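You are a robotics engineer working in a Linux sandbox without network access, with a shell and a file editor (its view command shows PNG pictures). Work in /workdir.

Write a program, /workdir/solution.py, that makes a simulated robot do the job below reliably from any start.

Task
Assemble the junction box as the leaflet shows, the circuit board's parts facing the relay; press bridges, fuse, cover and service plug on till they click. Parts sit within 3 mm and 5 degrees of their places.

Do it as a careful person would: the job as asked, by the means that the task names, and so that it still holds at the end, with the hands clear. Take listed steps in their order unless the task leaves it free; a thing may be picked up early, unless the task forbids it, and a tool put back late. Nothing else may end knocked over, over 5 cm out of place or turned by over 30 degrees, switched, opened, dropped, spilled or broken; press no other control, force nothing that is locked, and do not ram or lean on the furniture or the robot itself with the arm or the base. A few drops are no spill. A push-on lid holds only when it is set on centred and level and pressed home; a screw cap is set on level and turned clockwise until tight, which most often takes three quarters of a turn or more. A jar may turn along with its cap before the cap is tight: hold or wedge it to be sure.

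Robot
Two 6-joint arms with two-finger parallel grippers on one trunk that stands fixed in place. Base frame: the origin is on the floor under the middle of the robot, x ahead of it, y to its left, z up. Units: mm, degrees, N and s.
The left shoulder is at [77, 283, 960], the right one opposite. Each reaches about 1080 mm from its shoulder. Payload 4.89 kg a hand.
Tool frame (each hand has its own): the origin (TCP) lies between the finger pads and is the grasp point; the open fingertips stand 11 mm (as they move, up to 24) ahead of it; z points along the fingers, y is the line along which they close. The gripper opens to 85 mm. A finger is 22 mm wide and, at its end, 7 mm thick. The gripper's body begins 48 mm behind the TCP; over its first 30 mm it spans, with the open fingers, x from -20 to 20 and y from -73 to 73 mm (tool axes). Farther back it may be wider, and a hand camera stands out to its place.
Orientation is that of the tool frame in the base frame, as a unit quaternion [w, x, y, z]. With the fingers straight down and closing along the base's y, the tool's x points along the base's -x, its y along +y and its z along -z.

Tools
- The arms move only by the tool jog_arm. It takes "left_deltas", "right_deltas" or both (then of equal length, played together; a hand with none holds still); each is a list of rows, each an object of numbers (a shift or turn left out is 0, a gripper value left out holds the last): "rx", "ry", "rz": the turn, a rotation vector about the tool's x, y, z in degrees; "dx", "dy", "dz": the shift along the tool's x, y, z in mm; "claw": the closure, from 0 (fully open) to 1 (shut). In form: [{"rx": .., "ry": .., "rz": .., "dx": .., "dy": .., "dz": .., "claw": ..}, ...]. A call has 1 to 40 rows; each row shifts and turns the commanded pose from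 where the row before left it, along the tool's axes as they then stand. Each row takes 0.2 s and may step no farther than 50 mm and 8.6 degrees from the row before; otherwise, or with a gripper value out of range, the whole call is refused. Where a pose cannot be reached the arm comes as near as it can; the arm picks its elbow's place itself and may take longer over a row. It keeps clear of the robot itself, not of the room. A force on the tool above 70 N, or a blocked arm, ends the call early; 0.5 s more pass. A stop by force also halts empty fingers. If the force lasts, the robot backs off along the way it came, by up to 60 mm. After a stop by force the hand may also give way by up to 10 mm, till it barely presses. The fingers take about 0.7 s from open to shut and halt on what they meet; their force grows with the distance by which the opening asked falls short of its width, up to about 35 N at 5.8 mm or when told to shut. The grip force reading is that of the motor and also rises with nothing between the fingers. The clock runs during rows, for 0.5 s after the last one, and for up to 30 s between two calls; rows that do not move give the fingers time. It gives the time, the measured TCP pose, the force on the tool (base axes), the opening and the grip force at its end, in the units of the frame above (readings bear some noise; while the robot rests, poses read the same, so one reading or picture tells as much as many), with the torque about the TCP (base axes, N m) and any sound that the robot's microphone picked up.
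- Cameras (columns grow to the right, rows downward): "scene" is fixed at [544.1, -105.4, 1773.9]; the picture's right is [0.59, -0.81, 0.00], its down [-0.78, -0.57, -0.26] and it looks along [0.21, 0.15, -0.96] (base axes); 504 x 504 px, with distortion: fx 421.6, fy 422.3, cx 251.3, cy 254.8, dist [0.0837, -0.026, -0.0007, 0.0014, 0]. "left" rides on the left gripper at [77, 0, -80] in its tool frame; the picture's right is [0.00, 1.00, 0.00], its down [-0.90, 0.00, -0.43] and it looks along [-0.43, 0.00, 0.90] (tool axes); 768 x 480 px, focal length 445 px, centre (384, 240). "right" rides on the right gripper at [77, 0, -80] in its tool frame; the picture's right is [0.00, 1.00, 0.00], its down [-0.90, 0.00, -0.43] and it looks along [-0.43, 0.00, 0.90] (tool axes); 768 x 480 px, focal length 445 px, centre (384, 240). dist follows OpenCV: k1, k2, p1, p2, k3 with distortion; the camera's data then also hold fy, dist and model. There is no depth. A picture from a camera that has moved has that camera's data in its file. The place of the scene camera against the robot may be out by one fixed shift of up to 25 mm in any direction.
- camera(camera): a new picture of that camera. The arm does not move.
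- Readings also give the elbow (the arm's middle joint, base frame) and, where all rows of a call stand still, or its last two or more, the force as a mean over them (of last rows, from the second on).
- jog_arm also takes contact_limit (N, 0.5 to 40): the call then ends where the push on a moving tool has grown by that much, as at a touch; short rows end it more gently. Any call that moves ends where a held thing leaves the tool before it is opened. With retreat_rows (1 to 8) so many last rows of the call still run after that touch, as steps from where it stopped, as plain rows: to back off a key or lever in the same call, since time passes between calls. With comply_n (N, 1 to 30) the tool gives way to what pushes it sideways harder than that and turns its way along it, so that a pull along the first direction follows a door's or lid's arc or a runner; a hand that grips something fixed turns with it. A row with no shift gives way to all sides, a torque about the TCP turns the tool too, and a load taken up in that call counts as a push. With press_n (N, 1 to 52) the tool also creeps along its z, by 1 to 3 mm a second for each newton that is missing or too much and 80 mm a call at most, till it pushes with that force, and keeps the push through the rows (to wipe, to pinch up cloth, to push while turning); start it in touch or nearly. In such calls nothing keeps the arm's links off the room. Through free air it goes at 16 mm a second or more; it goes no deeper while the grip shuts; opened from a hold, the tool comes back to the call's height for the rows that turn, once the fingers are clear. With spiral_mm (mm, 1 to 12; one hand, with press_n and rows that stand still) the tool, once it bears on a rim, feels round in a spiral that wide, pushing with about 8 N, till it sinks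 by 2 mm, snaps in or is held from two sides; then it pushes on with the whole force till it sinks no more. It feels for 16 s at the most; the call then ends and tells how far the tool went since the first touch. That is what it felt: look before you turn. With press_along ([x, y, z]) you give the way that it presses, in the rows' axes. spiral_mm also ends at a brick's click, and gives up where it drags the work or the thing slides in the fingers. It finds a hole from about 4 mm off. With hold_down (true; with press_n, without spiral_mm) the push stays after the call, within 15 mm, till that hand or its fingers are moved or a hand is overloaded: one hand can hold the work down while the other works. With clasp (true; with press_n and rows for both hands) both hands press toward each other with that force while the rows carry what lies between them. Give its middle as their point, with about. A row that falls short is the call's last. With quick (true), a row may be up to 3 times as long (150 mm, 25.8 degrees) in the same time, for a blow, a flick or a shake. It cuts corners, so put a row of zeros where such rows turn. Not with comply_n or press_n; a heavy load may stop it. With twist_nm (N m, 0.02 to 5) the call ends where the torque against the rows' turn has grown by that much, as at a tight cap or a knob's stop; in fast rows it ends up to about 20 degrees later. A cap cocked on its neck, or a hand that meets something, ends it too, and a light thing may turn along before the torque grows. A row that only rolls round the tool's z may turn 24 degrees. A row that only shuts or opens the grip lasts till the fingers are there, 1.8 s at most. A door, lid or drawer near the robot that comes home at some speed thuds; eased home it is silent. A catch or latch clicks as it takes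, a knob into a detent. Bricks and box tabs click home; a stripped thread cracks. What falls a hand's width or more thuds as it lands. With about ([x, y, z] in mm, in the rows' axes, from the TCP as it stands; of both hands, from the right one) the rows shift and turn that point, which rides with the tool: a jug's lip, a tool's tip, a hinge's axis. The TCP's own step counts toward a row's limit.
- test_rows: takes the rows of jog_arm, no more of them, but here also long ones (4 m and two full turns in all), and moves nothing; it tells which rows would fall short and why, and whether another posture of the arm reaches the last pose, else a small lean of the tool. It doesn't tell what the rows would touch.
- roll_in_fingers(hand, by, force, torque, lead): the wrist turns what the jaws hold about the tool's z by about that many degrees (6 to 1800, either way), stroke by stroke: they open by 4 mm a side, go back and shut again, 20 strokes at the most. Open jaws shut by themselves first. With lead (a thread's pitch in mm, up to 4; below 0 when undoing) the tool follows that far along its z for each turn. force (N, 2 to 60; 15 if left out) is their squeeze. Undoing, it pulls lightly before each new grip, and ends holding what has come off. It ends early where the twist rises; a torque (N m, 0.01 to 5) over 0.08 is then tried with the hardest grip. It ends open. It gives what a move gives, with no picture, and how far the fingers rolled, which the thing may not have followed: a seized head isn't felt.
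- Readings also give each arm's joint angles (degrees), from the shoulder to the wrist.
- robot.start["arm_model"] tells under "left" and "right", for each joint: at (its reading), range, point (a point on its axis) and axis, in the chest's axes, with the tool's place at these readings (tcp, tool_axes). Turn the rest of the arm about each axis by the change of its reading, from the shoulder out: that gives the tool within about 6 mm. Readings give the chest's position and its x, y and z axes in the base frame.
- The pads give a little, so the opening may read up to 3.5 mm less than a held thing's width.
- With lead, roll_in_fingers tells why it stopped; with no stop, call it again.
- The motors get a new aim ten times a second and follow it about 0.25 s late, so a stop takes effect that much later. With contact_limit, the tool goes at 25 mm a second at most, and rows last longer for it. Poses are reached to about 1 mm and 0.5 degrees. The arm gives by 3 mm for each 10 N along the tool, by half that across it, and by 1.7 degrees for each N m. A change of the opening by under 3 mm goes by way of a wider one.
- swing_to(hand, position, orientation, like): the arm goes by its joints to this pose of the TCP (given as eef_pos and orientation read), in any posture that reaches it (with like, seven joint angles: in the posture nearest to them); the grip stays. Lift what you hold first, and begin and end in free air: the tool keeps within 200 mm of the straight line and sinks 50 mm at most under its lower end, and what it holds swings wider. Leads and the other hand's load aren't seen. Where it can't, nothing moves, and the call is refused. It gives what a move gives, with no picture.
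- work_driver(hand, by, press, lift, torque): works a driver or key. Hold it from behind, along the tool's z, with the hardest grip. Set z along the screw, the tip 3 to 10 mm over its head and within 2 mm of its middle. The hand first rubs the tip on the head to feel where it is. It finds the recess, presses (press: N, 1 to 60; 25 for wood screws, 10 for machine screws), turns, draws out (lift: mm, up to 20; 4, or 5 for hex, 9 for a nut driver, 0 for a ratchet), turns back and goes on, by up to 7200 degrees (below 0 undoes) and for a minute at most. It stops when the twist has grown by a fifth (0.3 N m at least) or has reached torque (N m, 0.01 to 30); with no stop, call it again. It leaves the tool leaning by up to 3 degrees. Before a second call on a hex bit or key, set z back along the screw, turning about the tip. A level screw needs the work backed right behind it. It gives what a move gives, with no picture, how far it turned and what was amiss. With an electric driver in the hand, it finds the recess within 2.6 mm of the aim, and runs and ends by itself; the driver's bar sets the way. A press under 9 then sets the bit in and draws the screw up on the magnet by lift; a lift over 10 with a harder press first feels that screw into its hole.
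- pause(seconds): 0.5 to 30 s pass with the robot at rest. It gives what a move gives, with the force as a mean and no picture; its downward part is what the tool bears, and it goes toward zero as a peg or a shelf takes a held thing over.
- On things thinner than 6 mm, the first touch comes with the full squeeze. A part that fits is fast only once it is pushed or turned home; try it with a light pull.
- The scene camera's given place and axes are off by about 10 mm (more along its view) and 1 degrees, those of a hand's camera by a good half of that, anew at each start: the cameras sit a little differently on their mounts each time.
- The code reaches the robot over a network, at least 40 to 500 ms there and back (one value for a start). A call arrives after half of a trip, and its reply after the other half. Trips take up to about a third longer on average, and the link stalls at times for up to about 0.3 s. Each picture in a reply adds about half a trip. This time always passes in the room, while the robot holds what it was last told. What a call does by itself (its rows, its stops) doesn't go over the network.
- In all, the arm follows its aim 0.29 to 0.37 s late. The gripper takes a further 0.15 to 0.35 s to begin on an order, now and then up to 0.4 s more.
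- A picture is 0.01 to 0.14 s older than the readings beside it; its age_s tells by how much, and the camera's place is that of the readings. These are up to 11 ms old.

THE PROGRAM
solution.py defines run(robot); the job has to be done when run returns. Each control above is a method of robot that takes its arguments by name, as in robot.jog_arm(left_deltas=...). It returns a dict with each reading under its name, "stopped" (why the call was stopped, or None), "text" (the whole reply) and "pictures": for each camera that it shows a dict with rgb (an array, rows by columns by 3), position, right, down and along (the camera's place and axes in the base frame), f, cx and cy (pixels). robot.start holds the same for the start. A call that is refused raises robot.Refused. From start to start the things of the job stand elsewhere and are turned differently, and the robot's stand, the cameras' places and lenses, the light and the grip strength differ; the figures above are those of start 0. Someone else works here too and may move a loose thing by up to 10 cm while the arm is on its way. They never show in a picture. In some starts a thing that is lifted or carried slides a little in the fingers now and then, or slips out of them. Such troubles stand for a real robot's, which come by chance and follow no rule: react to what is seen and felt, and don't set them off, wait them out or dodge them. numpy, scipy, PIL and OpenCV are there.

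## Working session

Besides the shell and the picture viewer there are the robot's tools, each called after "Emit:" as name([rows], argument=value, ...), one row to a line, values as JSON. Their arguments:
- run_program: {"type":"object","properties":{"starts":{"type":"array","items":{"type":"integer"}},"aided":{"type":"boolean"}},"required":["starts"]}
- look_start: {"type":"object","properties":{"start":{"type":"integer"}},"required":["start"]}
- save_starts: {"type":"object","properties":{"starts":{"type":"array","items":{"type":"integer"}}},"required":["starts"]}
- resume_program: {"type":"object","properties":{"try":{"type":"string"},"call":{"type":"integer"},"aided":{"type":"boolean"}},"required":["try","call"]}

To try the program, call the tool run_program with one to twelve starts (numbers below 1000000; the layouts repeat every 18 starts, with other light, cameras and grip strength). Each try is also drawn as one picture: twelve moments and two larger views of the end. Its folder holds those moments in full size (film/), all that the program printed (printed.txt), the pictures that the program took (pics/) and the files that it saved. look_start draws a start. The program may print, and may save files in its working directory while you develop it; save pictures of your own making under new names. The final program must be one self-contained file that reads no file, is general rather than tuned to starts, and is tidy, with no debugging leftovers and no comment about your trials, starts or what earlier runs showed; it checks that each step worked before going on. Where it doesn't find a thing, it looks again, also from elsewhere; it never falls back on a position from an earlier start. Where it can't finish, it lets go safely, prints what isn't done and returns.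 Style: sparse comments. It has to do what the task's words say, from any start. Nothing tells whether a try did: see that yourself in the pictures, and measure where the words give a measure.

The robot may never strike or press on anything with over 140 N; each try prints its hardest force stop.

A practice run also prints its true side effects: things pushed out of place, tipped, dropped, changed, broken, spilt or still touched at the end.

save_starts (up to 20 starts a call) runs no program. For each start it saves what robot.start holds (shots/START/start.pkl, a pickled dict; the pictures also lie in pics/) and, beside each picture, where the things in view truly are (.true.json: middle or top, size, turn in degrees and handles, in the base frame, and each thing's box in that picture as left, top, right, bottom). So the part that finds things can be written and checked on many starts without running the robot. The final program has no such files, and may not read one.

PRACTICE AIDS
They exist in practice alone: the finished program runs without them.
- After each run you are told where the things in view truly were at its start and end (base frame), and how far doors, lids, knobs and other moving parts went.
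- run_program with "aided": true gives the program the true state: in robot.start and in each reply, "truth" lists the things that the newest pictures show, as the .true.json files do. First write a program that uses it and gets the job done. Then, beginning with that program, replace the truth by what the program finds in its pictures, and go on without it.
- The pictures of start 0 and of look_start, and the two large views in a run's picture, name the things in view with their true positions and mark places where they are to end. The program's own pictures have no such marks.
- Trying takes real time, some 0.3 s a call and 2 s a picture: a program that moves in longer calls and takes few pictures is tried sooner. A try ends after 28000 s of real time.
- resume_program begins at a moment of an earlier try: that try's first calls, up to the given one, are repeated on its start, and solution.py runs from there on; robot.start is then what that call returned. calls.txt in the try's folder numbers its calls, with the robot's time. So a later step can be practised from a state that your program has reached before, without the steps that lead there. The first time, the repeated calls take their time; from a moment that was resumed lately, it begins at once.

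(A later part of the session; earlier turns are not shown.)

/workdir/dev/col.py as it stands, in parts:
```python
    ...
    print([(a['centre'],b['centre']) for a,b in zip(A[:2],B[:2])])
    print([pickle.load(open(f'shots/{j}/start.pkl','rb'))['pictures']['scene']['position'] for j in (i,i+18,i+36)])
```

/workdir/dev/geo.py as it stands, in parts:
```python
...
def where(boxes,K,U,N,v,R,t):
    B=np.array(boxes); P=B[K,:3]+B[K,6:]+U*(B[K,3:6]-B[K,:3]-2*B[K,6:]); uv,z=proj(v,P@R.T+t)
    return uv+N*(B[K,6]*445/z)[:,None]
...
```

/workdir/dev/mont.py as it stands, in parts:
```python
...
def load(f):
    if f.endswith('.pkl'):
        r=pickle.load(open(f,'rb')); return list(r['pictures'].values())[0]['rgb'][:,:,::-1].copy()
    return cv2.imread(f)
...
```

```bash
cd /workdir; mkdir -p src; cat > src/1_shapes.py <<'EOF'
"""Assembles the junction box: finds each part in the pictures, seats it and checks the seat."""
from dataclasses import dataclass
from functools import cached_property
from itertools import product

import cv2
import numpy as np
from numpy.linalg import inv, norm
from scipy.optimize import least_squares
from scipy.spatial import ConvexHull
from scipy.spatial.transform import Rotation


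class Trouble(Exception):
    """A step did not work and has to be begun again."""


# ---------------------------------------------------------------- poses (4 x 4, mm and degrees)

def pose(x=0.0, y=0.0, z=0.0, yaw=0.0, pitch=0.0, roll=0.0):
    T = np.eye(4)
    T[:3, :3] = Rotation.from_euler("ZYX", [yaw, pitch, roll], degrees=True).as_matrix()
    T[:3, 3] = x, y, z
    return T


def screw(values):
    """The pose of a shift (first three values) and a rotation vector (last three)."""
    T = np.eye(4)
    T[:3, :3] = Rotation.from_rotvec(values[3:], degrees=True).as_matrix()
    T[:3, 3] = values[:3]
    return T


def turn_of(T):
    return Rotation.from_matrix(T[:3, :3]).as_rotvec(degrees=True)


def yaw_of(T):
    return np.degrees(np.arctan2(T[1, 0] - T[0, 1], T[0, 0] + T[1, 1]))


def shifted(T, x=0.0, y=0.0, z=0.0):
    T = T.copy()
    T[:3, 3] += x, y, z
    return T


def apply(T, points):
    return np.asarray(points, float) @ T[:3, :3].T + T[:3, 3]


def apart(A, B):
    return norm(A[:3, 3] - B[:3, 3]), norm(turn_of(inv(A) @ B))


def wrap(angle):
    return (angle + 180) % 360 - 180


# ---------------------------------------------------------------- shapes

CORNERS = np.array(list(product((0.0, 1.0), repeat=3)))
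# The way in which red, green and blue change from the surroundings into a box.
TINTS = {"dark": (-.58, -.58, -.58), "light": (.58, .58, .58), "warm": (.7, 0, -.7),
         "blue": (-.85, -.35, .4), "green": (-.7, .3, -.4), "any": (0, 0, 0), None: (np.nan,) * 3}


def box(x, y, length, width, foot, top, tint=None, bevel=0.0):
    """A box of a shape; one with no tint only hides and blocks."""
    return [x - length / 2, y - width / 2, foot, x + length / 2, y + width / 2, top, bevel, *TINTS[tint]]


def corners(boxes):
    return boxes[:, None, :3] + CORNERS * (boxes[:, None, 3:6] - boxes[:, None, :3])


def distance(boxes, points):
    """From each point to the nearest box, below zero inside it."""
    out = np.maximum(boxes[:, :3] - points[:, None], points[:, None] - boxes[:, 3:6])
    return (norm(np.maximum(out, 0), axis=2) + np.minimum(out.max(2), 0)).min(1)


def crossed(boxes, points, eye, skip=0.3):
    """Which boxes stand between each point and the eye."""
    way = eye - points
    way = (way / norm(way, axis=1, keepdims=True))[:, None] + 1e-9
    a = (boxes[:, :3] + 0.05 - points[:, None]) / way
    b = (boxes[:, 3:6] - 0.05 - points[:, None]) / way
    return np.maximum(a, b).min(2) > np.maximum(np.minimum(a, b).max(2), skip)


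@dataclass(eq=False)
class Kind:
    name: str
    colour: str
    boxes: np.ndarray
    outline: int = 9        # so many of the first boxes show the colour
    symmetric: bool = True
    grips: tuple = ()       # (turn of the closing line from y, width, y, height of the fingertips)

    def __post_init__(self):
        self.boxes = np.array(self.boxes, float)
        self.points = corners(self.boxes).reshape(-1, 3)
        self.middle = (self.points.min(0) + self.points.max(0)) / 2
        self.radius = norm(self.points - self.middle, axis=1).max()


SIDES = (1, -1)
CONTACTOR = Kind("contactor", "black", [box(0, 0, 44, 36, 0, 41.6, "dark", .6)]
                 + [box(12 * s, 0, 6, 6, 41.6, 53, "light", 2.9) for s in SIDES]
                 + [box(0, 18.05 * s, 36.2, .1, 18.9, 37.2, "light") for s in SIDES],
                 outline=1, grips=((0, 36, 0, 17), (90, 44, 0, 17)))
BRIDGE = Kind("bridge", "orange", [box(0, 0, 51, 15.8, 0, 11, "warm", .3), box(0, 0, 50.8, 15.8, 11, 19.4, "warm", 1.2)],
              grips=((0, 16, 0, 3), (90, 51, 0, 3)))
FUSE = Kind("fuse", "white", [box(0, 0, 39, 21.7, 0, 30, "any", .6), box(0, 0, 72, 4, 9.5, 21, "any")],
            outline=1, grips=((0, 22, 0, 8), (90, 72, 0, 6)))
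RESISTOR = Kind("resistor", "gold", [box(0, 0, 50, 17.8, 0, 25.2, "warm", .6), box(0, 0, 48.5, 15.4, 25.2, 28, "warm")],
                grips=((0, 18, 0, 13), (90, 50, 0, 13)))
RELAY = Kind("relay", "blue", [box(0, 0, 29.8, 23.9, 0, 34, "blue", .6)], grips=((0, 24, 0, 14), (90, 30, 0, 14)))
BOARD = Kind("circuit board", "green", [box(0, 0, 69.8, 1.6, 0, 54.9, "green"), box(-16, -3.85, 22, 6.1, 20.3, 31, "light", .4),
                                        box(14, -1.6, 16, 1.6, 21, 36, "dark", .2)],
             outline=1, symmetric=False, grips=((0, 1.6, 0, 38),))
PLUG = Kind("service plug", "orange", [box(0, 0, 31, 25.5, 0, 28.5, "warm", .3), box(0, 0, 47.8, 37.9, 28.5, 32.4, "warm", .6),
                                       box(0, 0, 39.8, 13.9, 32.4, 50.1, "warm", 1.5)],
            grips=((0, 14, 0, 34.5), (90, 40, 0, 34.5)))
COVER = Kind("cover", "yellow", [box(82, -12, 50, 30, 69, 69.1, "warm"), box(0, -12, 59.7, 11.7, 69, 86.9, "any", 1.5)]
             + [box(0, 76.3 * s, 246, 3.4, 66, 69, "dark") for s in SIDES]
             + [box(121.3 * s, 0, 3.4, 156, 66, 69, "dark") for s in SIDES] + [box(0, 0, 238, 148, 0, 66)],
             outline=1, symmetric=False, grips=((0, 12, -12, 71.5),))
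BASE = Kind("base", "grey", [box(0, 0, 250, 160, 0, 8), box(0, 0, 238, 148, 8, 19.9), box(0, 35, 72, 30, 20, 49.6, "dark", .5),
                             box(0, 35, 18.2, 12.4, 49.6, 69, "warm", 1.5)]
            + [box(-70 + 29.6 * s, -44, 11.5, 11.3, 20, 41.8, "warm") for s in SIDES]
            + [box(-70 + 38 * s, -44, 4, 11, 20, 41.8) for s in SIDES]
            + [box(28 * s, 35, 6, 6, 49.6, 61, "light", 2.9) for s in SIDES], outline=3, symmetric=False)
HOLDER = Kind("board holder", "navy", [box(0, 0, 90, 35.8, 0, 16, "blue", .6)])
LEAFLET = Kind("leaflet", "white", [box(0, 15 + 15 * k, 420, 30, 0 if k == 0 else 30 * k - 30, 30 * k + 30) for k in range(9)]
               + [box(0, 96, 420, 193, 0, 5)], symmetric=False)
SHEET = np.array([[-210, 0, 0], [210, 0, 0], [210, 135, 265], [-210, 135, 265]], float)
# Middles of the white lettering on the base: K1, K2, F1, K3, R1.
LETTERS = np.array([[-75, 63, 20], [75, 63, 20], [-70, -64, 20], [8, -64, 20], [75, -64, 20]], float)


@dataclass(eq=False)
class Thing:
    kind: Kind
    T: np.ndarray
    score: float = 0.0
    blur: float = 0.0       # how far off the pose may be

    @property
    def middle(self):
        return apply(self.T, self.kind.middle)

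    @property
    def upright(self):
        return self.T[2, 2] > 0.98
EOF
cat > src/2_vision.py <<'EOF'


# ---------------------------------------------------------------- pictures

class View:
    """A picture with its camera; mount corrects the camera's given pose."""

    def __init__(self, picture, mount=None):
        self.rgb = picture["rgb"].astype(np.float32)
        u, _, v = np.linalg.svd(np.stack([picture["right"], picture["down"], picture["along"]], 1))
        self.given = np.eye(4)
        self.given[:3, :3], self.given[:3, 3] = u @ v, picture["position"]
        self.T = self.given if mount is None else self.given @ mount
        self.focal = np.array([picture["f"], picture.get("fy", picture["f"])], float)
        self.centre = np.array([picture["cx"], picture["cy"]], float) - 0.5
        self.dist = picture.get("dist")
        self.size = np.array(self.rgb.shape[1::-1])
        self.blockers = []

    @property
    def eye(self):
        return self.T[:3, 3]

    def project(self, points, T=None):
        seen = apply(inv(self.T if T is None else T), points)
        depth = np.maximum(seen[..., 2], 1.0)
        xy = np.clip(seen[..., :2] / depth[..., None], -5, 5)
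        if self.dist is not None:
            k1, k2, p1, p2, k3 = self.dist
            x, y = xy[..., 0], xy[..., 1]
            r = np.minimum(x * x + y * y, 1.0)
            tangential = np.stack([2 * p1 * x * y + p2 * (r + 2 * x * x), p1 * (r + 2 * y * y) + 2 * p2 * x * y], -1)
            xy = xy * (1 + r * (k1 + r * (k2 + r * k3)))[..., None] + tangential
        return xy * self.focal + self.centre, depth

    def sample(self, image, pixels):
        return cv2.remap(image, pixels.astype(np.float32), None, cv2.INTER_LINEAR, borderMode=cv2.BORDER_CONSTANT)

    def drop(self, points, z):
        """Where points appear on the level z."""
        return self.eye[:2] + (points[..., :2] - self.eye[:2]) * ((self.eye[2] - z) / np.maximum(self.eye[2] - points[..., 2:], 5))

    def sees(self, points, border=4, others=()):
        pixels, _ = self.project(points)
        seen = ((pixels > border) & (pixels < self.size - 1 - border)).all(1)
        for boxes, T in [*self.blockers, *others]:
            back = inv(T)
            seen &= ~crossed(boxes, apply(back, points), apply(back, self.eye)).any(1)
        return seen

    @cached_property
    def open(self):
        mask = np.ones(self.rgb.shape[:2], np.uint8)
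        for boxes, T in self.blockers:
            for pixels in self.project(apply(T, corners(boxes)))[0]:
                cv2.fillConvexPoly(mask, cv2.convexHull(np.round(pixels).astype(np.int32)), 0)
        return mask.astype(np.float32)

    @cached_property
    def tones(self):
        """Redness, blueness and lightness, against those of the bench."""
        logs = np.log(cv2.GaussianBlur(self.rgb, (0, 0), 0.7) + 4)
        tones = np.dstack([logs[..., 0] - logs[..., 1], logs[..., 2] - logs[..., 1], logs.mean(2)])
        cool = tones[..., 1] - tones[..., 0]
        bench = (cool > 0.22) & (cool < 0.55) & (self.rgb[..., 1] > 70)
        return tones - (np.median(tones[bench], 0) if bench.mean() > 0.03 else np.float32([-0.19, 0.16, 5.0]))

    def mask(self, colour):
        red, blue, light = np.moveaxis(self.tones, 2, 0)
        if colour == "black":
            dark = ((light < -0.55) & (abs(red - 0.09) < 0.16) & (abs(blue + 0.05) < 0.17)).astype(np.uint8)
            filled = cv2.morphologyEx(dark, cv2.MORPH_CLOSE, np.ones((3, 3), np.uint8))
            cv2.drawContours(filled, [c for c in cv2.findContours(filled, cv2.RETR_EXTERNAL, cv2.CHAIN_APPROX_SIMPLE)[0]], -1, 1, -1)
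            return np.maximum(dark, filled & (blue - red < -0.1)).astype(np.float32)
        return {"bench": lambda: (abs(blue - red) < 0.09) & (abs(light) < 0.45),
                "grey": lambda: ((blue - red < -0.085) & (blue - red > -0.24) & (light < -0.1)) | (light < -0.7) | (red > 0.4),
                "white": lambda: (blue - red < -0.2) & (blue - red > -0.5) & (light > -0.1),
                "orange": lambda: (red > 0.5) & (blue < -0.35),
                "gold": lambda: (red > 0.15) & (red < 0.5) & (blue < -0.55),
                "yellow": lambda: (red > 0.08) & (red < 0.36) & (blue < -0.5) & (light > -0.3),
                "blue": lambda: (blue - red > 0.33) & (blue > 0.15) & (light > -0.8),
                "navy": lambda: (blue - red > 0.2) & (blue > 0.1) & (light < -0.45),
                "green": lambda: (red < -0.25) & (blue < -0.08),
                }[colour]().astype(np.float32)


class Chart:
    """A view laid out on a level, with rows along y and columns along x."""

    def __init__(self, view, z, low, high, cell):
        self.view, self.z, self.low, self.cell = view, z, np.array(low, float), cell
        x, y = np.meshgrid(np.arange(low[0], high[0], cell), np.arange(low[1], high[1], cell))
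        self.pixels = view.project(np.dstack([x, y, np.full_like(x, z)]))[0]
        self.open = view.sample(view.open, self.pixels)

    def lay(self, image):
        return self.view.sample(image, self.pixels)

    def paint(self, canvas, hulls, value, origin=None, grow=0.0):
        for hull in hulls:
            cells = (self.view.drop(hull, self.z) - (self.low if origin is None else origin)) / self.cell
            polygon = cv2.convexHull(np.round(np.clip(cells, -3000, 3000) * 16).astype(np.int32))
            cv2.fillConvexPoly(canvas, polygon, value, shift=4)
            if grow:
                cv2.polylines(canvas, [polygon], True, value, max(1, int(2 * grow / self.cell)), shift=4)
        return canvas

    def match(self, mask, hulls_at, at, yaws, reach, rim):
        """The best (score, xy, yaw) of a silhouette near a place: filled inside, empty around."""
        best = (-1.0, at, 0.0)
        span = max(norm(self.view.drop(np.vstack(hulls_at(at, yaw)), self.z) - at, axis=1).max() for yaw in yaws[::3])
        half, slack = int((min(span, 700) + rim) / self.cell) + 2, int(reach / self.cell) + 1
        col, row = np.round((at - self.low) / self.cell).astype(int)
        at = self.low + self.cell * np.array([col, row])
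        side = (2 * (half + slack) + 1,) * 2
        move = np.float32([[1, 0, half + slack - col], [0, 1, half + slack - row]])
        inside, known = (cv2.warpAffine(a, move, side, flags=cv2.INTER_NEAREST) for a in (mask * self.open, self.open))
        inside += 0.4 * (1 - known)
        disc = cv2.getStructuringElement(cv2.MORPH_ELLIPSE, (2 * max(1, round(rim / self.cell)) + 1,) * 2)
        for yaw in yaws:
            shape = self.paint(np.zeros((2 * half + 1,) * 2, np.float32), hulls_at(at, yaw), 1.0, at - half * self.cell)
            ring = cv2.dilate(shape, disc) - shape
            scores = cv2.matchTemplate(inside, shape / shape.sum() - ring / max(ring.sum(), 1), cv2.TM_CCORR)
            _, score, _, cell = cv2.minMaxLoc(scores)
            if score > best[0]:
                best = (score, at + (np.array(cell) - slack) * self.cell, yaw)
        return best

    def blobs(self, mask, least, most):
        count, _, stats, middles = cv2.connectedComponentsWithStats((mask * self.open > 0.5).astype(np.uint8))
        areas = stats[:, cv2.CC_STAT_AREA] * self.cell ** 2
        return [(self.low + middles[k] * self.cell, stats[k, 2:4].max() * self.cell)
                for k in range(1, count) if least < areas[k] < most]


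def spot(view, kind, floor, low, high, hidden=(), rest=np.eye(4)):
    """Things of a kind that stand on the level floor between two corners, best first."""
    shape = apply(rest, corners(kind.boxes[:kind.outline]))
    extent = np.ptp(shape.reshape(-1, 3), axis=0)
    middle = (shape.min((0, 1)) + shape.max((0, 1))) / 2
    large = extent.max() > 150
    cell = 3.0 if large else float(np.clip((view.eye[2] - floor) / view.focal[0] * 1.2, 0.8, 1.6))
    chart = Chart(view, floor + (15 if large else middle[2]), low, high, cell)
    mask = chart.lay(view.mask(kind.colour))
    chart.paint(mask, hidden, 0.0, grow=4)

    def placed(xy, yaw):
        return pose(*xy, floor, yaw) @ pose(-middle[0], -middle[1]) @ rest

    def hulls_at(xy, yaw):
        return apply(pose(*xy, floor, yaw), shape - [middle[0], middle[1], 0])

    area = extent[0] * max(extent[1], 6)
    whole = not large and (not kind.symmetric or rest[2, 2] < 0.9)
    found = []
    opened = cv2.morphologyEx(mask, cv2.MORPH_OPEN, np.ones((5, 5) if large else (2, 2), np.uint8))
    for at, span in chart.blobs(opened, 0.25 * area, 9 * area + 4000):
        rim = 12 if large else 5
        reach = max(12.0, (span - extent[:2].min()) / 2)
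        for _ in range(1 if large or span < extent.max() * 1.7 else 2):
            _, xy, yaw = chart.match(mask, hulls_at, at, np.arange(0, 360 if whole else 180, 10), reach, rim)
            score, xy, yaw = chart.match(mask, hulls_at, xy, yaw + np.arange(-8, 9, 2), 3 * cell, rim)
            if score > 0.3:
                found.append(Thing(kind, placed(xy, yaw), score))
                chart.paint(mask, hulls_at(xy, yaw), 0.0)
    return sorted(found, key=lambda thing: -thing.score)


def spot_leaflet(view, floor, low, high):
    chart = Chart(view, floor, low, high, 5.0)
    mask = cv2.morphologyEx(chart.lay(view.mask("white")), cv2.MORPH_CLOSE, np.ones((3, 3), np.uint8))
    bench = chart.lay(view.mask("bench"))
    return chart, mask, bench


# ---------------------------------------------------------------- fitting outlines to edges

def outline_points(view, boxes, T, others):
    """Points on the visible outlines of a shape's boxes, with their outward normals in the picture."""
    found = []
    for k, b in enumerate(boxes):
        if np.isnan(b[7]):
            continue
        core = b[:3] + b[6] + CORNERS * (b[3:6] - b[:3] - 2 * b[6])
        pixels, _ = view.project(apply(T, core))
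        hull = cv2.convexHull(pixels.astype(np.float32), returnPoints=False)[:, 0]
        for i, j in zip(hull, np.roll(hull, -1)):
            along = pixels[j] - pixels[i]
            length = norm(along)
            count = min(int((length - 4) / 4), 45)
            if count > 0:
                normal = np.array([along[1], -along[0]]) / length
                normal *= np.sign(normal @ (pixels[i] - pixels.mean(0)))
                share = (2 + (np.arange(count)[:, None] + 0.5) * (length - 4) / count) / length
                found.append(np.c_[core[i] + share * (core[j] - core[i]), np.tile([*normal, k], (count, 1))])
    found = np.vstack(found + [np.zeros((0, 6))])
    points, normals, owner = found[:, :3], found[:, 3:5], found[:, 5].astype(int)
    eye = apply(inv(T), view.eye)
    hit = crossed(boxes, points, eye, 0.3 + 2 * boxes[owner, 6:7])
    hit[np.arange(len(owner)), owner] = False
    seen = ~hit.any(1) & view.sees(apply(T, points), 6, others)

    # An outline against another box of the same tint does not show.
    pixels, depth = view.project(apply(T, points))
    beside = pixels + normals * (2 + boxes[owner, 6] * view.focal[0] / depth)[:, None]
    rays = apply(inv(T) @ view.T, np.c_[(beside - view.centre) / view.focal, np.ones(len(owner))] * 2000)
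    same = (boxes[owner, None, 7:] == boxes[None, :, 7:]).all(2)
    seen &= ~(crossed(boxes, rays, eye) & same).any(1)
    return points[seen], normals[seen], boxes[owner[seen]]


def edge_offsets(view, pixels, normals, tints, reach):
    """How far along each normal the likeliest edge lies, and how sharp it is."""
    steps = np.arange(-reach - 1, reach + 1.01, 0.5)
    lines = pixels[:, None] + steps[:, None] * normals[:, None]
    side = normals[:, None, ::-1] * [-1.5, 1.5]
    profile = sum(view.sample(view.rgb, lines + k * side) for k in (-1, 0, 1)) / 3
    change = profile[:, :-2] - profile[:, 2:]
    slope = np.where(tints.any(1)[:, None], (change * tints[:, None]).sum(2), norm(change, axis=2))
    before, here, after = slope[:, :-2], slope[:, 1:-1], slope[:, 2:]
    merit = np.maximum(here, 0) * ((here >= before) & (here > after)) * np.exp(-0.5 * (steps[2:-2] / reach) ** 2)
    best = np.arange(len(pixels)), merit.argmax(1)
    bend = np.minimum(before[best] - 2 * here[best] + after[best], -1e-6)
    return steps[2:-2][best[1]] + np.clip(0.25 * (before[best] - after[best]) / bend, -0.3, 0.3), merit[best]


def fit(views, kind, T, frame, freedom, others=(), reaches=(7, 4, 3, 2, 2)):
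    """Moves a pose about frame's axes (freedom: likely shifts and turns) till its outlines lie on edges.

    Gives the pose and the share of the outline that was found."""
    freedom = np.array(freedom, float)
    basis = np.eye(6)[freedom > 0] * freedom[freedom > 0, None]
    inner = inv(frame) @ T
    x = np.zeros(len(basis))

    def placed(x):
        return frame @ screw(x @ basis) @ inner

    def across(view, points, normals, owners, T):
        pixels, depth = view.project(apply(T, points))
        return pixels + normals * (owners[:, 6] * view.focal[0] / depth)[:, None]

    share = 0.0
    for reach in reaches:
        T, nudged = placed(x), [placed(x + 0.01 * step) for step in np.eye(len(x))]
        slopes, offsets, sharp = [], [], []
        for view in views:
            outline = outline_points(view, kind.boxes, T, others)
            normals = outline[1]
            if len(normals):
                pixels = across(view, *outline, T)
                offset, merit = edge_offsets(view, pixels, normals, outline[2][:, 7:], reach)
                slopes.append(np.stack([((across(view, *outline, N) - pixels) * normals).sum(1) / 0.01 for N in nudged], 1))
                offsets.append(offset)
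                sharp.append(np.clip((merit - 3) / 8, 0, 1))
        if sum(map(len, offsets)) < 12:
            return T, 0.0
        slopes, offsets, sharp = np.vstack(slopes), np.concatenate(offsets), np.concatenate(sharp)
        step = np.zeros(len(x))
        for scale in (reach, reach / 2, reach / 3, reach / 4, reach / 4):
            weights = sharp / (1 + ((offsets - slopes @ step) / scale) ** 2)
            step = np.linalg.solve((slopes.T * weights) @ slopes + 2 * np.eye(len(x)), (slopes.T * weights) @ offsets - 2 * x)
        x += step
        share = float(np.mean((abs(offsets - slopes @ step) < 1.1) & (sharp > 0.3)))
    return placed(x), share


def read_letters(view, T, others=(), slack=5.0):
    """The pixel middles of the base's lettering near where the pose T puts it, and how many should show."""
    found, due = {}, 0
    grey = view.rgb.mean(2)
    x, y = np.meshgrid(np.arange(-7 - slack, 7 + slack, 0.25), np.arange(-5 - slack, 5 + slack, 0.25))
    for k, middle in enumerate(LETTERS):
        frame = middle + [[a, b, 0.3] for a in (-7.5, 0, 7.5) for b in (-5, 5)]
        if not view.sees(apply(T, frame), 3, [(BASE.boxes[2:], T), *others]).all():
            continue
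        due += 1
        pixels, _ = view.project(apply(T, middle + np.dstack([x, y, 0 * x])))
        patch = view.sample(grey, pixels)
        lift = cv2.morphologyEx(patch, cv2.MORPH_TOPHAT, np.ones((17, 17), np.uint8))
        lift[view.sample(view.tones[..., 0], pixels) > 0.4] = 0
        ground = np.median(patch)
        if lift.max() < max(25, 0.25 * ground):
            continue
        ink = ((lift > 0.5 * lift.max()) & (patch > ground + 0.35 * lift.max())).astype(np.uint8)
        count, labels, stats, _ = cv2.connectedComponentsWithStats(cv2.dilate(ink, np.ones((5, 11), np.uint8)))
        for label in range(1, count):
            width, height = (stats[label, 2] - 10) / 4, (stats[label, 3] - 4) / 4
            if 8.5 < width < 13.5 and 5 < height < 8.8:
                weight = np.maximum(patch - np.median(patch[(labels == label) & (ink == 0)]) - 0.25 * lift.max(), 0) * (labels == label)
                spot = middle + [(weight * x).sum() / weight.sum(), (weight * y).sum() / weight.sum(), 0]
                found[k] = view.project(apply(T, spot))[0]
    return found, due
EOF
cat > dev/t_letters.py <<'EOF'
import sys,glob,pickle
exec(open('src/1_shapes.py').read()+open('src/2_vision.py').read())
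FING=np.array([box(0,s*57,26,32,-70,13) for s in SIDES])
def lv(f):
    r=pickle.load(open(f,'rb')); (h,p),=r['pictures'].items(); x=np.load(f'tmp/cal_{h[0]}.npy')
    v=View(p,screw(np.r_[x[3:6],x[:3]])); q=r[h+'_orientation']; T=np.eye(4); T[:3,:3]=Rotation.from_quat([*q[1:],q[0]]).as_matrix(); T[:3,3]=r[h+'_eef_pos']
    v.blockers=[(FING,T)]; v.h=h; return v
if __name__=='__main__':
  for h in 'lr':
    vs=[lv(f) for n in ('base','tower','clips') for f in sorted(glob.glob(f'runs/006_start17/{n}_{h}*.pkl'))]
    T=pose(663,59,740,2.1); obs=[]; due=0
    for v in vs:
        f,d=read_letters(v,T); due+=d; obs+=[(v,k,p) for k,p in f.items()]
    def res(x):
        M=screw(x[:6]); L=LETTERS+np.c_[x[6:16].reshape(5,2),np.zeros(5)]
        return np.concatenate([v.project(apply(shifted(T,z=x[16]),L[k]),v.given@M)[0]-p for v,k,p in obs])
    r=least_squares(res,np.zeros(17),loss='soft_l1',f_scale=.4); print(h,len(obs),due,r.x[:6].round(2),r.x[16].round(2),'rms',r.fun.std().round(2),abs(r.fun).max().round(2))
    print((LETTERS[:,:2]+r.x[6:16].reshape(5,2)).round(2).tolist())
    for v in vs: v.T=v.given@screw(r.x[:6])
    T0=shifted(T,z=r.x[16]); F,sh=fit(vs,BASE,T0,T0,[3,3,3,0,0,2],reaches=(3,2,2)); print(' edge fit',(inv(T0)@F)[:3,3].round(2),yaw_of(inv(T0)@F).round(2),sh)
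    print(apply(inv(F)@T0,LETTERS+np.c_[r.x[6:16].reshape(5,2),np.zeros(5)])[:,:2].round(2).tolist())
EOF
time python3 dev/t_letters.py
```

```text
l 136 136 [ 0.27 -1.92  6.37  0.22 -0.02  0.76] 0.3 rms 0.25 0.94
[[-75.36, 62.67], [75.04, 62.84], [-70.27, -64.06], [8.12, -64.1], [74.58, -64.04]]
 edge fit [ 0.3  -0.19 -0.23] 0.03 0.8191251271617498
[[-75.63, 62.9], [74.78, 62.99], [-70.6, -63.83], [7.8, -63.91], [74.25, -63.88]]
r 53 53 [ 2.6   6.63 -8.24  0.01 -0.21  0.66] 0.76 rms 0.2 0.6
[[-75.75, 62.5], [74.68, 62.29], [-70.95, -64.27], [7.45, -64.56], [73.94, -64.66]]
 edge fit [-0.16 -0.57 -0.24] -0.12 0.839516129032258
[[-75.72, 62.91], [74.71, 63.01], [-70.67, -63.85], [7.74, -63.97], [74.22, -63.95]]
real	0m6.346s
user	0m5.442s
sys	0m0.769s
```

```bash
cd /workdir; python3 - <<'EOF'
s=open('src/1_shapes.py').read()
s=s.replace("[[-75, 63, 20], [75, 63, 20], [-70, -64, 20], [8, -64, 20], [75, -64, 20]], float)","[[-75.67, 62.9, 20], [74.75, 63, 20], [-70.63, -63.85, 20], [7.77, -63.95, 20], [74.24, -63.9, 20]])")
s=s.replace("SHEET = np.array([[-210, 0, 0], [210, 0, 0], [210, 135, 265], [-210, 135, 265]], float)\n","")
open('src/1_shapes.py','w').write(s)
s=open('src/2_vision.py').read()
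a=s.index("def spot_leaflet"); b=s.index("# ---------------------------------------------------------------- fitting")
new='''def spot_leaflet(view, floor, low, high):
    """The white sheet that leans back from the bench, with bench along its foot and lower sides."""
    chart = Chart(view, floor, low - 300, high + 300, 4.0)
    white, bench = (chart.lay(cv2.GaussianBlur(view.mask(colour), (0, 0), 1.5)) for colour in ("white", "bench"))
    foot, side, slope = np.linspace(-195, 195, 12), np.linspace(15, 130, 5), np.array([0, 0.45, 0.89])
    sheet = np.array([[x, 0, 0] + up * slope for x in foot for up in (8, 60)] + [[s * 202, 0, 0] + up * slope for s in SIDES for up in side])
    around = np.array([[x, -12, 0] for x in foot] + [[s * 226, 0, 0] + up * slope for s in SIDES for up in side])
    best = (0.0, None)
    for step, yaws in ((12, np.arange(-130, -49, 4)), (3, np.arange(-4, 5))):
        if best[1] is not None:
            low, high, yaws = best[1][:2, 3] - 15, best[1][:2, 3] + 15, yaws + yaw_of(best[1])
        x, y = (a.ravel() for a in np.meshgrid(np.arange(low[0], high[0], step), np.arange(low[1], high[1], step)))
        for yaw in yaws:
            def seen(image, points):
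                points = np.c_[x, y, 0 * x][:, None] + apply(pose(z=floor, yaw=yaw), points)
                return view.sample(image, (view.drop(points, floor) - chart.low) / chart.cell).mean(1)
            scores = seen(white, sheet) * (seen(bench, around) + 1 - seen(white, around)) / 2
            if scores.max() > best[0]:
                best = (scores.max(), pose(x[scores.argmax()], y[scores.argmax()], floor, yaw))
    return [Thing(LEAFLET, best[1], best[0])] if best[0] > 0.5 else []


def spot_cover(view, floor, low, high, hidden=()):
    """A yellow label with the cover's dark rim round it."""
    chart = Chart(view, floor + 69, low, high, 1.5)
    mask = chart.paint(chart.lay(view.mask("yellow")), hidden, 0.0)
    grey = chart.lay(view.rgb.mean(2))
    dark = np.clip(cv2.morphologyEx(grey, cv2.MORPH_BLACKHAT, np.ones((7, 7), np.uint8)) / (grey + 20) * 4, 0, 1)
    dark = cv2.GaussianBlur(cv2.dilate(np.where(chart.open > 0.9, dark, np.float32(0.3)), np.ones((3, 3), np.uint8)), (0, 0), 1)
    rim = np.array([[x, 76 * s] for x in np.linspace(-115, 115, 24) for s in SIDES]
                   + [[121 * s, y] for y in np.linspace(-70, 70, 15) for s in SIDES]) - [82, -12]
    label = np.array(list(product((-23, -12, 0, 12, 23), (-13, 13))))
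    found = []
    for at, span in chart.blobs(cv2.morphologyEx(mask, cv2.MORPH_CLOSE, np.ones((7, 7), np.uint8)), 500, 2400):
        starts = at + np.array(list(product(np.arange(-9, 10, 1.5), repeat=2)))
        best = (0.0, None)
        for yaw, scale in product(np.arange(0, 360, 1.5), (0.97, 1.0, 1.03)):
            turn = pose(yaw=yaw)[:2, :2].T * scale
            dim, lit = (view.sample(image, (starts[:, None] + points @ turn - chart.low) / chart.cell).mean(1)
                        for image, points in ((dark, rim), (mask, label)))
            scores = dim * (0.4 + 0.6 * lit)
            if scores.max() > best[0]:
                best = (scores.max(), pose(*starts[scores.argmax()], floor, yaw) @ pose(-82, 12))
        if best[0] > 0.33:
            found.append(Thing(COVER, best[1], best[0]))
    return sorted(found, key=lambda thing: -thing.score)[:1]


def spot_base(view, floor, low, high, hidden=()):
    """The grey plate, turned so that the tower and the copper lie where they belong."""
    for base in spot(view, BASE, floor, low, high, hidden)[:1]:
        tower = [[x, y, 50] for x in (-20, -15, 15, 20) for y in (28, 42)]
        copper = [[x, 35, 69] for x in (-4, 0, 4)] + [[x, -44, 38] for x in (-100, -40)]
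        orange = cv2.dilate(view.mask("orange"), np.ones((5, 5), np.uint8))

        def likeness(T):
            dark, warm = (view.sample(image, view.project(apply(T, points))[0][None]).mean()
                          for image, points in ((-view.tones[..., 2], tower), (orange, copper)))
            return dark + warm

        T = max((base.T, base.T @ pose(yaw=180)), key=likeness)
        if base.score > 0.55:
            return [Thing(BASE, T, base.score)]
    return []


def hulls(thing, grow=0.0):
    boxes = thing.kind.boxes + np.r_[-grow, -grow, 0, grow, grow, grow, np.zeros(4)]
    return list(apply(thing.T, corners(boxes)))


def on_bench(view, thing):
    """Whether bench shows round a thing."""
    angles = np.linspace(0, 2 * np.pi, 24, endpoint=False)
    ring = np.vstack([thing.middle + (thing.kind.radius + out) * np.c_[np.cos(angles), np.sin(angles), 0 * angles] for out in (8, 25)])
    ring = ring[view.sees(ring)]
    return len(ring) > 8 and view.sample(view.mask("bench"), view.project(ring)[0][None]).mean() > 0.25


'''
s=s[:a]+new+s[b:]
s=s.replace('''"navy": lambda: (blue - red > 0.2) & (blue > 0.1) & (light < -0.45),''','''"navy": lambda: (blue - red > 0.15) & (light < -0.45),''')
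open('src/2_vision.py','w').write(s)
EOF
cat > dev/t_scene.py <<'EOF'
import sys,glob,pickle,json,time
exec(open('src/1_shapes.py').read()+open('src/2_vision.py').read())
N={'junction box base':BASE,'black contactor':CONTACTOR,'blue relay':RELAY,'gold resistor':RESISTOR,'green circuit board':HOLDER,'white fuse':FUSE,'copper bridge':BRIDGE,'clear cover':COVER,'orange service plug':PLUG}
low,high=np.array([330.,-750]),np.array([1200.,750]); ims=[]
for i in map(int,sys.argv[1:]):
    s=pickle.load(open(f'shots/{i}/start.pkl','rb')); v=View(s['pictures']['scene']); t0=time.time()
    tr=[t for t in json.load(open(f'shots/{i}/pics/000_scene.true.json'))['things'] if t['name'] in N]
    F=spot_leaflet(v,740,low,high); hid=[h for t in F for h in hulls(t,10)]
    F+=spot_base(v,740,low,high,hid); F+=spot_cover(v,740,low,high,hid); hid=[h for t in F for h in hulls(t,3)]
    for k in (CONTACTOR,BRIDGE,FUSE,RESISTOR,RELAY,PLUG,HOLDER): F+=[t for t in spot(v,k,740,low,high,hid) if on_bench(v,t)]
    off=np.zeros(2); msg=[]; used=set()
    for t in tr:
        k=N[t['name']]; c=[f for f in F if f.kind is k]
        f=min(c,key=lambda f:norm(f.T[:2,3]-off-t['centre'][:2]),default=None)
        if f is None or norm(f.T[:2,3]-off-t['centre'][:2])>70: msg.append(f'MISS {k.name}'); continue
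        e=f.T[:2,3]-off-t['centre'][:2]; used.add(f)
        if k is BASE: off=e
        dy=wrap(yaw_of(f.T)-t['yaw']); dy=wrap(dy*2)/2 if k.symmetric else dy
        if norm(e)>22 and k is not BASE or abs(dy)>12 or f.score<.55: msg.append(f'{k.name} {norm(e):.0f} {dy:.0f} s{f.score:.2f}')
    print(i,f'{time.time()-t0:.1f}s',off.round(),[(round(f.score,2),round(yaw_of(f.T))) for f in F if f.kind is LEAFLET],msg,'FP',[(f.kind.name[:5],round(f.score,2)) for f in F if f not in used and f.kind is not LEAFLET and f.score>.45])
    im=s['pictures']['scene']['rgb'][:,:,::-1].copy()
    for f in F:
        for h in hulls(f)[:9 if f.kind is LEAFLET else 1]: cv2.polylines(im,[cv2.convexHull(v.project(h)[0].round().astype(np.int32))],True,(0,255,0) if f in used else (0,0,255))
    ims.append(im)
ims=(ims+[ims[0]*0]*6)[:6]; cv2.imwrite('tmp/a.png',np.vstack([np.hstack(ims[:3]),np.hstack(ims[3:])]))
EOF
python3 dev/t_scene.py $(seq 0 37) 2>&1 | sed 's/np.float64//g'
```

```text
0 5.1s [-2.  7.] [(np.float32(0.87), -91)] [] FP [('conta', 0.61), ('conta', 0.6), ('conta', 0.55), ('bridg', 0.58), ('fuse', 0.58), ('fuse', 0.51)]
1 5.3s [-12.  -1.] [(np.float32(0.93), -91)] [] FP [('conta', 0.65), ('conta', 0.62), ('conta', 0.59), ('bridg', 0.57), ('fuse', 0.55), ('fuse', 0.52), ('fuse', 0.5), ('servi', 0.46)]
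2 6.4s [1. 3.] [(np.float32(0.94), -92)] [] FP [('conta', 0.56), ('conta', 0.55), ('conta', 0.52), ('conta', 0.52), ('bridg', 0.5), ('fuse', 0.53), ('relay', 0.52)]
3 5.4s [-11. -26.] [(np.float32(0.97), -95)] ['cover 3 -0 s0.54'] FP [('conta', 0.54), ('conta', 0.51), ('bridg', 0.56), ('relay', 0.55)]
4 4.1s [-15.   8.] [(np.float32(0.94), -97)] ['contactor 3 89 s0.74', 'cover 1 0 s0.49'] FP [('conta', 0.61), ('bridg', 0.56), ('fuse', 0.58), ('fuse', 0.57), ('fuse', 0.57), ('fuse', 0.54), ('fuse', 0.54), ('fuse', 0.54), ('fuse', 0.52), ('fuse', 0.51), ('servi', 0.46)]
5 6.6s [-14.  27.] [(np.float32(0.94), -90)] [] FP [('conta', 0.63), ('conta', 0.6), ('bridg', 0.57), ('fuse', 0.57), ('fuse', 0.55), ('fuse', 0.51), ('fuse', 0.49), ('fuse', 0.47)]
6 5.8s [ 14. -31.] [(np.float32(0.96), -89)] ['MISS cover'] FP [('conta', 0.54), ('bridg', 0.53), ('fuse', 0.62), ('fuse', 0.6), ('fuse', 0.58), ('fuse', 0.54), ('fuse', 0.47), ('servi', 0.46)]
7 8.3s [ 8. -5.] [(np.float32(0.97), -93)] [] FP [('conta', 0.55), ('conta', 0.46), ('bridg', 0.55), ('fuse', 0.52)]
8 6.8s [  0. -15.] [(np.float32(0.95), -91)] ['resistor 12 14 s0.45', 'service plug 6 -90 s0.46'] FP [('conta', 0.61), ('conta', 0.52), ('bridg', 0.57), ('fuse', 0.7), ('fuse', 0.64), ('fuse', 0.54), ('fuse', 0.54), ('fuse', 0.46)]
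9 6.3s [-17.  14.] [(np.float32(0.91), -88)] ['MISS cover'] FP [('conta', 0.49), ('bridg', 0.53), ('fuse', 0.69), ('fuse', 0.61)]
10 5.4s [19. 29.] [(np.float32(0.79), -96)] ['MISS contactor', 'contactor 12 -2 s0.32', 'MISS board holder', 'MISS cover'] FP [('conta', 0.59), ('conta', 0.53), ('conta', 0.51), ('bridg', 0.53), ('fuse', 0.66), ('fuse', 0.62), ('fuse', 0.56), ('fuse', 0.55), ('fuse', 0.46), ('fuse', 0.46)]
11 5.9s [0. 0.] [(np.float32(0.92), -87)] ['MISS base', 'contactor 24 -38 s0.51', 'contactor 25 -1 s0.59', 'relay 27 6 s0.77', 'resistor 25 -1 s0.64', 'board holder 24 2 s0.50', 'fuse 24 4 s0.75', 'bridge 25 0 s0.64', 'bridge 24 4 s0.53', 'cover 23 -0 s0.58', 'service plug 24 1 s0.81'] FP [('conta', 0.58), ('bridg', 0.55), ('fuse', 0.62), ('fuse', 0.61), ('fuse', 0.54), ('fuse', 0.48)]
12 4.7s [ 18. -27.] [(np.float32(0.93), -95)] ['contactor 10 -85 s0.74', 'MISS cover'] FP [('bridg', 0.53), ('fuse', 0.51)]
13 6.2s [ 35. -27.] [(np.float32(0.94), -90)] ['contactor 12 85 s0.77', 'MISS cover'] FP [('conta', 0.57), ('conta', 0.56), ('conta', 0.53), ('conta', 0.51), ('conta', 0.5), ('bridg', 0.53), ('fuse', 0.59), ('fuse', 0.45)]
14 5.9s [-2. 20.] [(np.float32(0.92), -87)] [] FP [('bridg', 0.49), ('fuse', 0.61), ('fuse', 0.52), ('servi', 0.45)]
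15 5.1s [35. 11.] [(np.float32(0.94), -91)] ['MISS cover'] FP [('conta', 0.7), ('conta', 0.63), ('conta', 0.61), ('conta', 0.58), ('bridg', 0.58), ('fuse', 0.52), ('fuse', 0.47), ('fuse', 0.45)]
16 6.6s [  3. -11.] [(np.float32(0.93), -87)] ['fuse 6 13 s0.73', 'MISS cover'] FP [('conta', 0.59), ('conta', 0.56), ('conta', 0.56), ('conta', 0.47), ('bridg', 0.51), ('fuse', 0.67), ('fuse', 0.6), ('fuse', 0.56), ('fuse', 0.54), ('fuse', 0.47), ('fuse', 0.46), ('relay', 0.46)]
17 6.5s [-27.  16.] [(np.float32(0.64), -89)] ['MISS cover'] FP [('conta', 0.58), ('conta', 0.57), ('bridg', 0.55), ('servi', 0.47)]
18 6.8s [16.  4.] [(np.float32(0.91), -92)] [] FP [('conta', 0.58), ('bridg', 0.54)]
19 6.3s [ -6. -16.] [(np.float32(0.92), -90)] ['MISS cover'] FP [('bridg', 0.52), ('fuse', 0.61), ('fuse', 0.47), ('servi', 0.48), ('servi', 0.46)]
20 6.1s [-26.   0.] [(np.float32(0.9), -94)] ['contactor 9 -85 s0.70', 'cover 4 -2 s0.51'] FP [('conta', 0.71), ('conta', 0.66), ('conta', 0.51), ('bridg', 0.56), ('fuse', 0.48), ('servi', 0.47), ('servi', 0.47)]
21 4.7s [16. 22.] [(np.float32(0.96), -95)] ['contactor 41 -79 s0.49', 'MISS cover', 'MISS service plug'] FP [('conta', 0.76), ('conta', 0.73), ('conta', 0.59), ('conta', 0.48), ('fuse', 0.67), ('fuse', 0.65), ('fuse', 0.55), ('fuse', 0.51), ('fuse', 0.48)]
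22 5.6s [-21. -13.] [(np.float32(0.8), -97)] ['contactor 2 89 s0.68', 'contactor 14 3 s0.31', 'cover 4 2 s0.48'] FP [('conta', 0.66), ('conta', 0.48), ('bridg', 0.51), ('fuse', 0.57), ('fuse', 0.48), ('board', 0.46), ('board', 0.45)]
23 4.4s [-2.  9.] [(np.float32(0.94), -89)] ['board holder 6 3 s0.47'] FP [('conta', 0.61), ('conta', 0.54), ('conta', 0.48), ('bridg', 0.53), ('fuse', 0.52)]
24 5.1s [-16.  20.] [(np.float32(0.95), -90)] ['MISS cover'] FP [('conta', 0.68), ('conta', 0.51), ('conta', 0.5), ('conta', 0.46), ('bridg', 0.53), ('fuse', 0.59), ('fuse', 0.52), ('fuse', 0.51), ('fuse', 0.51)]
25 5.1s [20.  7.] [(np.float32(0.75), -92)] ['MISS cover'] FP [('conta', 0.74), ('conta', 0.59), ('conta', 0.52), ('bridg', 0.56), ('fuse', 0.52), ('servi', 0.45)]
26 4.7s [18.  0.] [] ['MISS contactor', 'MISS contactor', 'MISS relay', 'MISS resistor', 'MISS board holder', 'MISS fuse', 'MISS bridge', 'MISS bridge', 'MISS cover', 'MISS service plug'] FP []
27 4.3s [-11.  -1.] [(np.float32(0.66), -89)] ['board holder 28 -2 s0.53', 'MISS cover'] FP [('conta', 0.71), ('conta', 0.52), ('conta', 0.51), ('bridg', 0.55), ('fuse', 0.58), ('fuse', 0.52), ('fuse', 0.51), ('fuse', 0.47), ('servi', 0.47)]
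28 4.5s [-17. -31.] [(np.float32(0.85), -95)] ['MISS cover'] FP [('conta', 0.57), ('bridg', 0.51), ('fuse', 0.61), ('fuse', 0.59), ('fuse', 0.54), ('fuse', 0.51)]
29 5.4s [25.  2.] [(np.float32(0.9), -87)] [] FP [('conta', 0.54), ('conta', 0.51), ('bridg', 0.53), ('fuse', 0.58), ('fuse', 0.53), ('fuse', 0.48)]
30 4.5s [-12.  -6.] [(np.float32(0.95), -94)] ['contactor 12 -84 s0.70', 'contactor 8 77 s0.60'] FP [('conta', 0.52), ('bridg', 0.49), ('fuse', 0.48)]
31 5.3s [0. 0.] [] ['MISS base', 'MISS contactor', 'MISS contactor', 'MISS relay', 'MISS resistor', 'MISS board holder', 'MISS fuse', 'MISS bridge', 'MISS bridge', 'cover 5 2 s0.35', 'MISS service plug'] FP []
32 4.8s [ -8. -22.] [(np.float32(0.96), -88)] [] FP [('conta', 0.5), ('bridg', 0.5), ('fuse', 0.67), ('fuse', 0.58), ('fuse', 0.58), ('fuse', 0.54), ('fuse', 0.51), ('fuse', 0.47)]
33 5.3s [20.  5.] [(np.float32(0.94), -91)] ['contactor 11 -90 s0.71', 'cover 6 0 s0.45'] FP [('conta', 0.55), ('bridg', 0.51), ('fuse', 0.63), ('fuse', 0.54), ('servi', 0.46)]
34 4.9s [-9. 37.] [(np.float32(0.87), -87)] [] FP [('bridg', 0.54), ('fuse', 0.62), ('fuse', 0.59), ('fuse', 0.5), ('fuse', 0.49), ('fuse', 0.47), ('servi', 0.45)]
35 18.9s [0. 0.] [(np.float32(0.62), -90)] ['MISS base', 'contactor 7 44 s0.56', 'contactor 18 49 s0.35', 'relay 27 -5 s0.42', 'board holder 63 -64 s0.61', 'fuse 40 -9 s0.30', 'bridge 28 -8 s0.55', 'MISS cover'] FP [('bridg', 0.54), ('bridg', 0.5), ('board', 0.63), ('board', 0.51)]
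36 5.4s [ 1. 19.] [(np.float32(0.9), -90)] ['cover 2 0 s0.40'] FP [('bridg', 0.54), ('fuse', 0.58), ('fuse', 0.55), ('fuse', 0.55)]
37 6.5s [-12.   5.] [(np.float32(0.94), -89)] ['MISS service plug'] FP [('conta', 0.68), ('conta', 0.54), ('conta', 0.49), ('conta', 0.46), ('bridg', 0.57), ('fuse', 0.62), ('fuse', 0.55), ('fuse', 0.55), ('fuse', 0.51)]
```

```bash
cd /workdir; python3 dev/t_scene.py 26 31 35 11 10 22 >/dev/null
```

```text
(no output)
```

View /workdir/tmp/a.png

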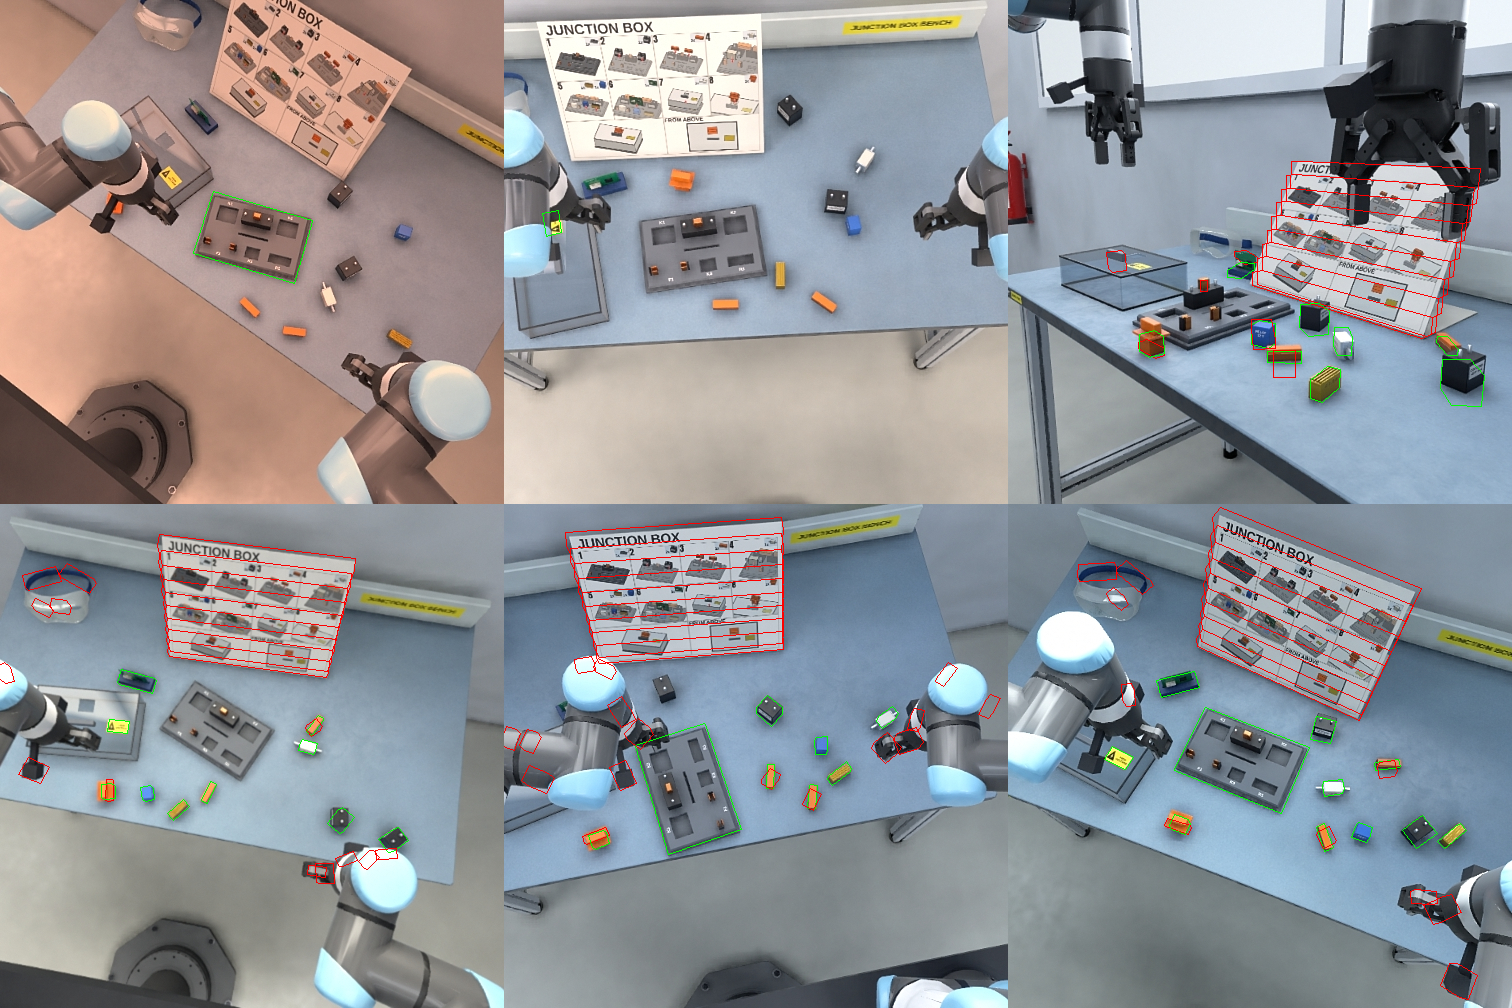

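Emit:
save_starts(starts=[38,39,40,41,42,43,44,45,46,47,48,49,50,51,52,53,54,55,56,57])

```text
shots/38: start.pkl, pics/000_scene.true.json, pics/000_right.true.json, pics/000_left.true.json
shots/39: start.pkl, pics/000_scene.true.json, pics/000_right.true.json, pics/000_left.true.json
shots/40: start.pkl, pics/000_scene.true.json, pics/000_right.true.json, pics/000_left.true.json
shots/41: start.pkl, pics/000_scene.true.json, pics/000_right.true.json, pics/000_left.true.json
shots/42: start.pkl, pics/000_scene.true.json, pics/000_right.true.json, pics/000_left.true.json
shots/43: start.pkl, pics/000_scene.true.json, pics/000_right.true.json, pics/000_left.true.json
shots/44: start.pkl, pics/000_scene.true.json, pics/000_right.true.json, pics/000_left.true.json
shots/45: start.pkl, pics/000_scene.true.json, pics/000_right.true.json, pics/000_left.true.json
shots/46: start.pkl, pics/000_scene.true.json, pics/000_right.true.json, pics/000_left.true.json
shots/47: start.pkl, pics/000_scene.true.json, pics/000_right.true.json, pics/000_left.true.json
shots/48: start.pkl, pics/000_scene.true.json, pics/000_right.true.json, pics/000_left.true.json
shots/49: start.pkl, pics/000_scene.true.json, pics/000_right.true.json, pics/000_left.true.json
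shots/50: start.pkl, pics/000_scene.true.json, pics/000_right.true.json, pics/000_left.true.json
shots/51: start.pkl, pics/000_scene.true.json, pics/000_right.true.json, pics/000_left.true.json
shots/52: start.pkl, pics/000_scene.true.json, pics/000_right.true.json, pics/000_left.true.json
shots/53: start.pkl, pics/000_scene.true.json, pics/000_right.true.json, pics/000_left.true.json
shots/54: start.pkl, pics/000_scene.true.json, pics/000_right.true.json, pics/000_left.true.json
shots/55: start.pkl, pics/000_scene.true.json, pics/000_right.true.json, pics/000_left.true.json
shots/56: start.pkl, pics/000_scene.true.json, pics/000_right.true.json, pics/000_left.true.json
shots/57: start.pkl, pics/000_scene.true.json, pics/000_right.true.json, pics/000_left.true.json
```

Emit:
save_starts(starts=[58,59,60,61,62,63,64,65,66,67,68,69,70,71,72,73,74,75,76,77])

```text
shots/58: start.pkl, pics/000_scene.true.json, pics/000_right.true.json, pics/000_left.true.json
shots/59: start.pkl, pics/000_scene.true.json, pics/000_right.true.json, pics/000_left.true.json
shots/60: start.pkl, pics/000_scene.true.json, pics/000_right.true.json, pics/000_left.true.json
shots/61: start.pkl, pics/000_scene.true.json, pics/000_right.true.json, pics/000_left.true.json
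shots/62: start.pkl, pics/000_scene.true.json, pics/000_right.true.json, pics/000_left.true.json
shots/63: start.pkl, pics/000_scene.true.json, pics/000_right.true.json, pics/000_left.true.json
shots/64: start.pkl, pics/000_scene.true.json, pics/000_right.true.json, pics/000_left.true.json
shots/65: start.pkl, pics/000_scene.true.json, pics/000_right.true.json, pics/000_left.true.json
shots/66: start.pkl, pics/000_scene.true.json, pics/000_right.true.json, pics/000_left.true.json
shots/67: start.pkl, pics/000_scene.true.json, pics/000_right.true.json, pics/000_left.true.json
shots/68: start.pkl, pics/000_scene.true.json, pics/000_right.true.json, pics/000_left.true.json
shots/69: start.pkl, pics/000_scene.true.json, pics/000_right.true.json, pics/000_left.true.json
shots/70: start.pkl, pics/000_scene.true.json, pics/000_right.true.json, pics/000_left.true.json
shots/71: start.pkl, pics/000_scene.true.json, pics/000_right.true.json, pics/000_left.true.json
shots/72: start.pkl, pics/000_scene.true.json, pics/000_right.true.json, pics/000_left.true.json
shots/73: start.pkl, pics/000_scene.true.json, pics/000_right.true.json, pics/000_left.true.json
shots/74: start.pkl, pics/000_scene.true.json, pics/000_right.true.json, pics/000_left.true.json
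shots/75: start.pkl, pics/000_scene.true.json, pics/000_right.true.json, pics/000_left.true.json
shots/76: start.pkl, pics/000_scene.true.json, pics/000_right.true.json, pics/000_left.true.json
shots/77: start.pkl, pics/000_scene.true.json, pics/000_right.true.json, pics/000_left.true.json
```

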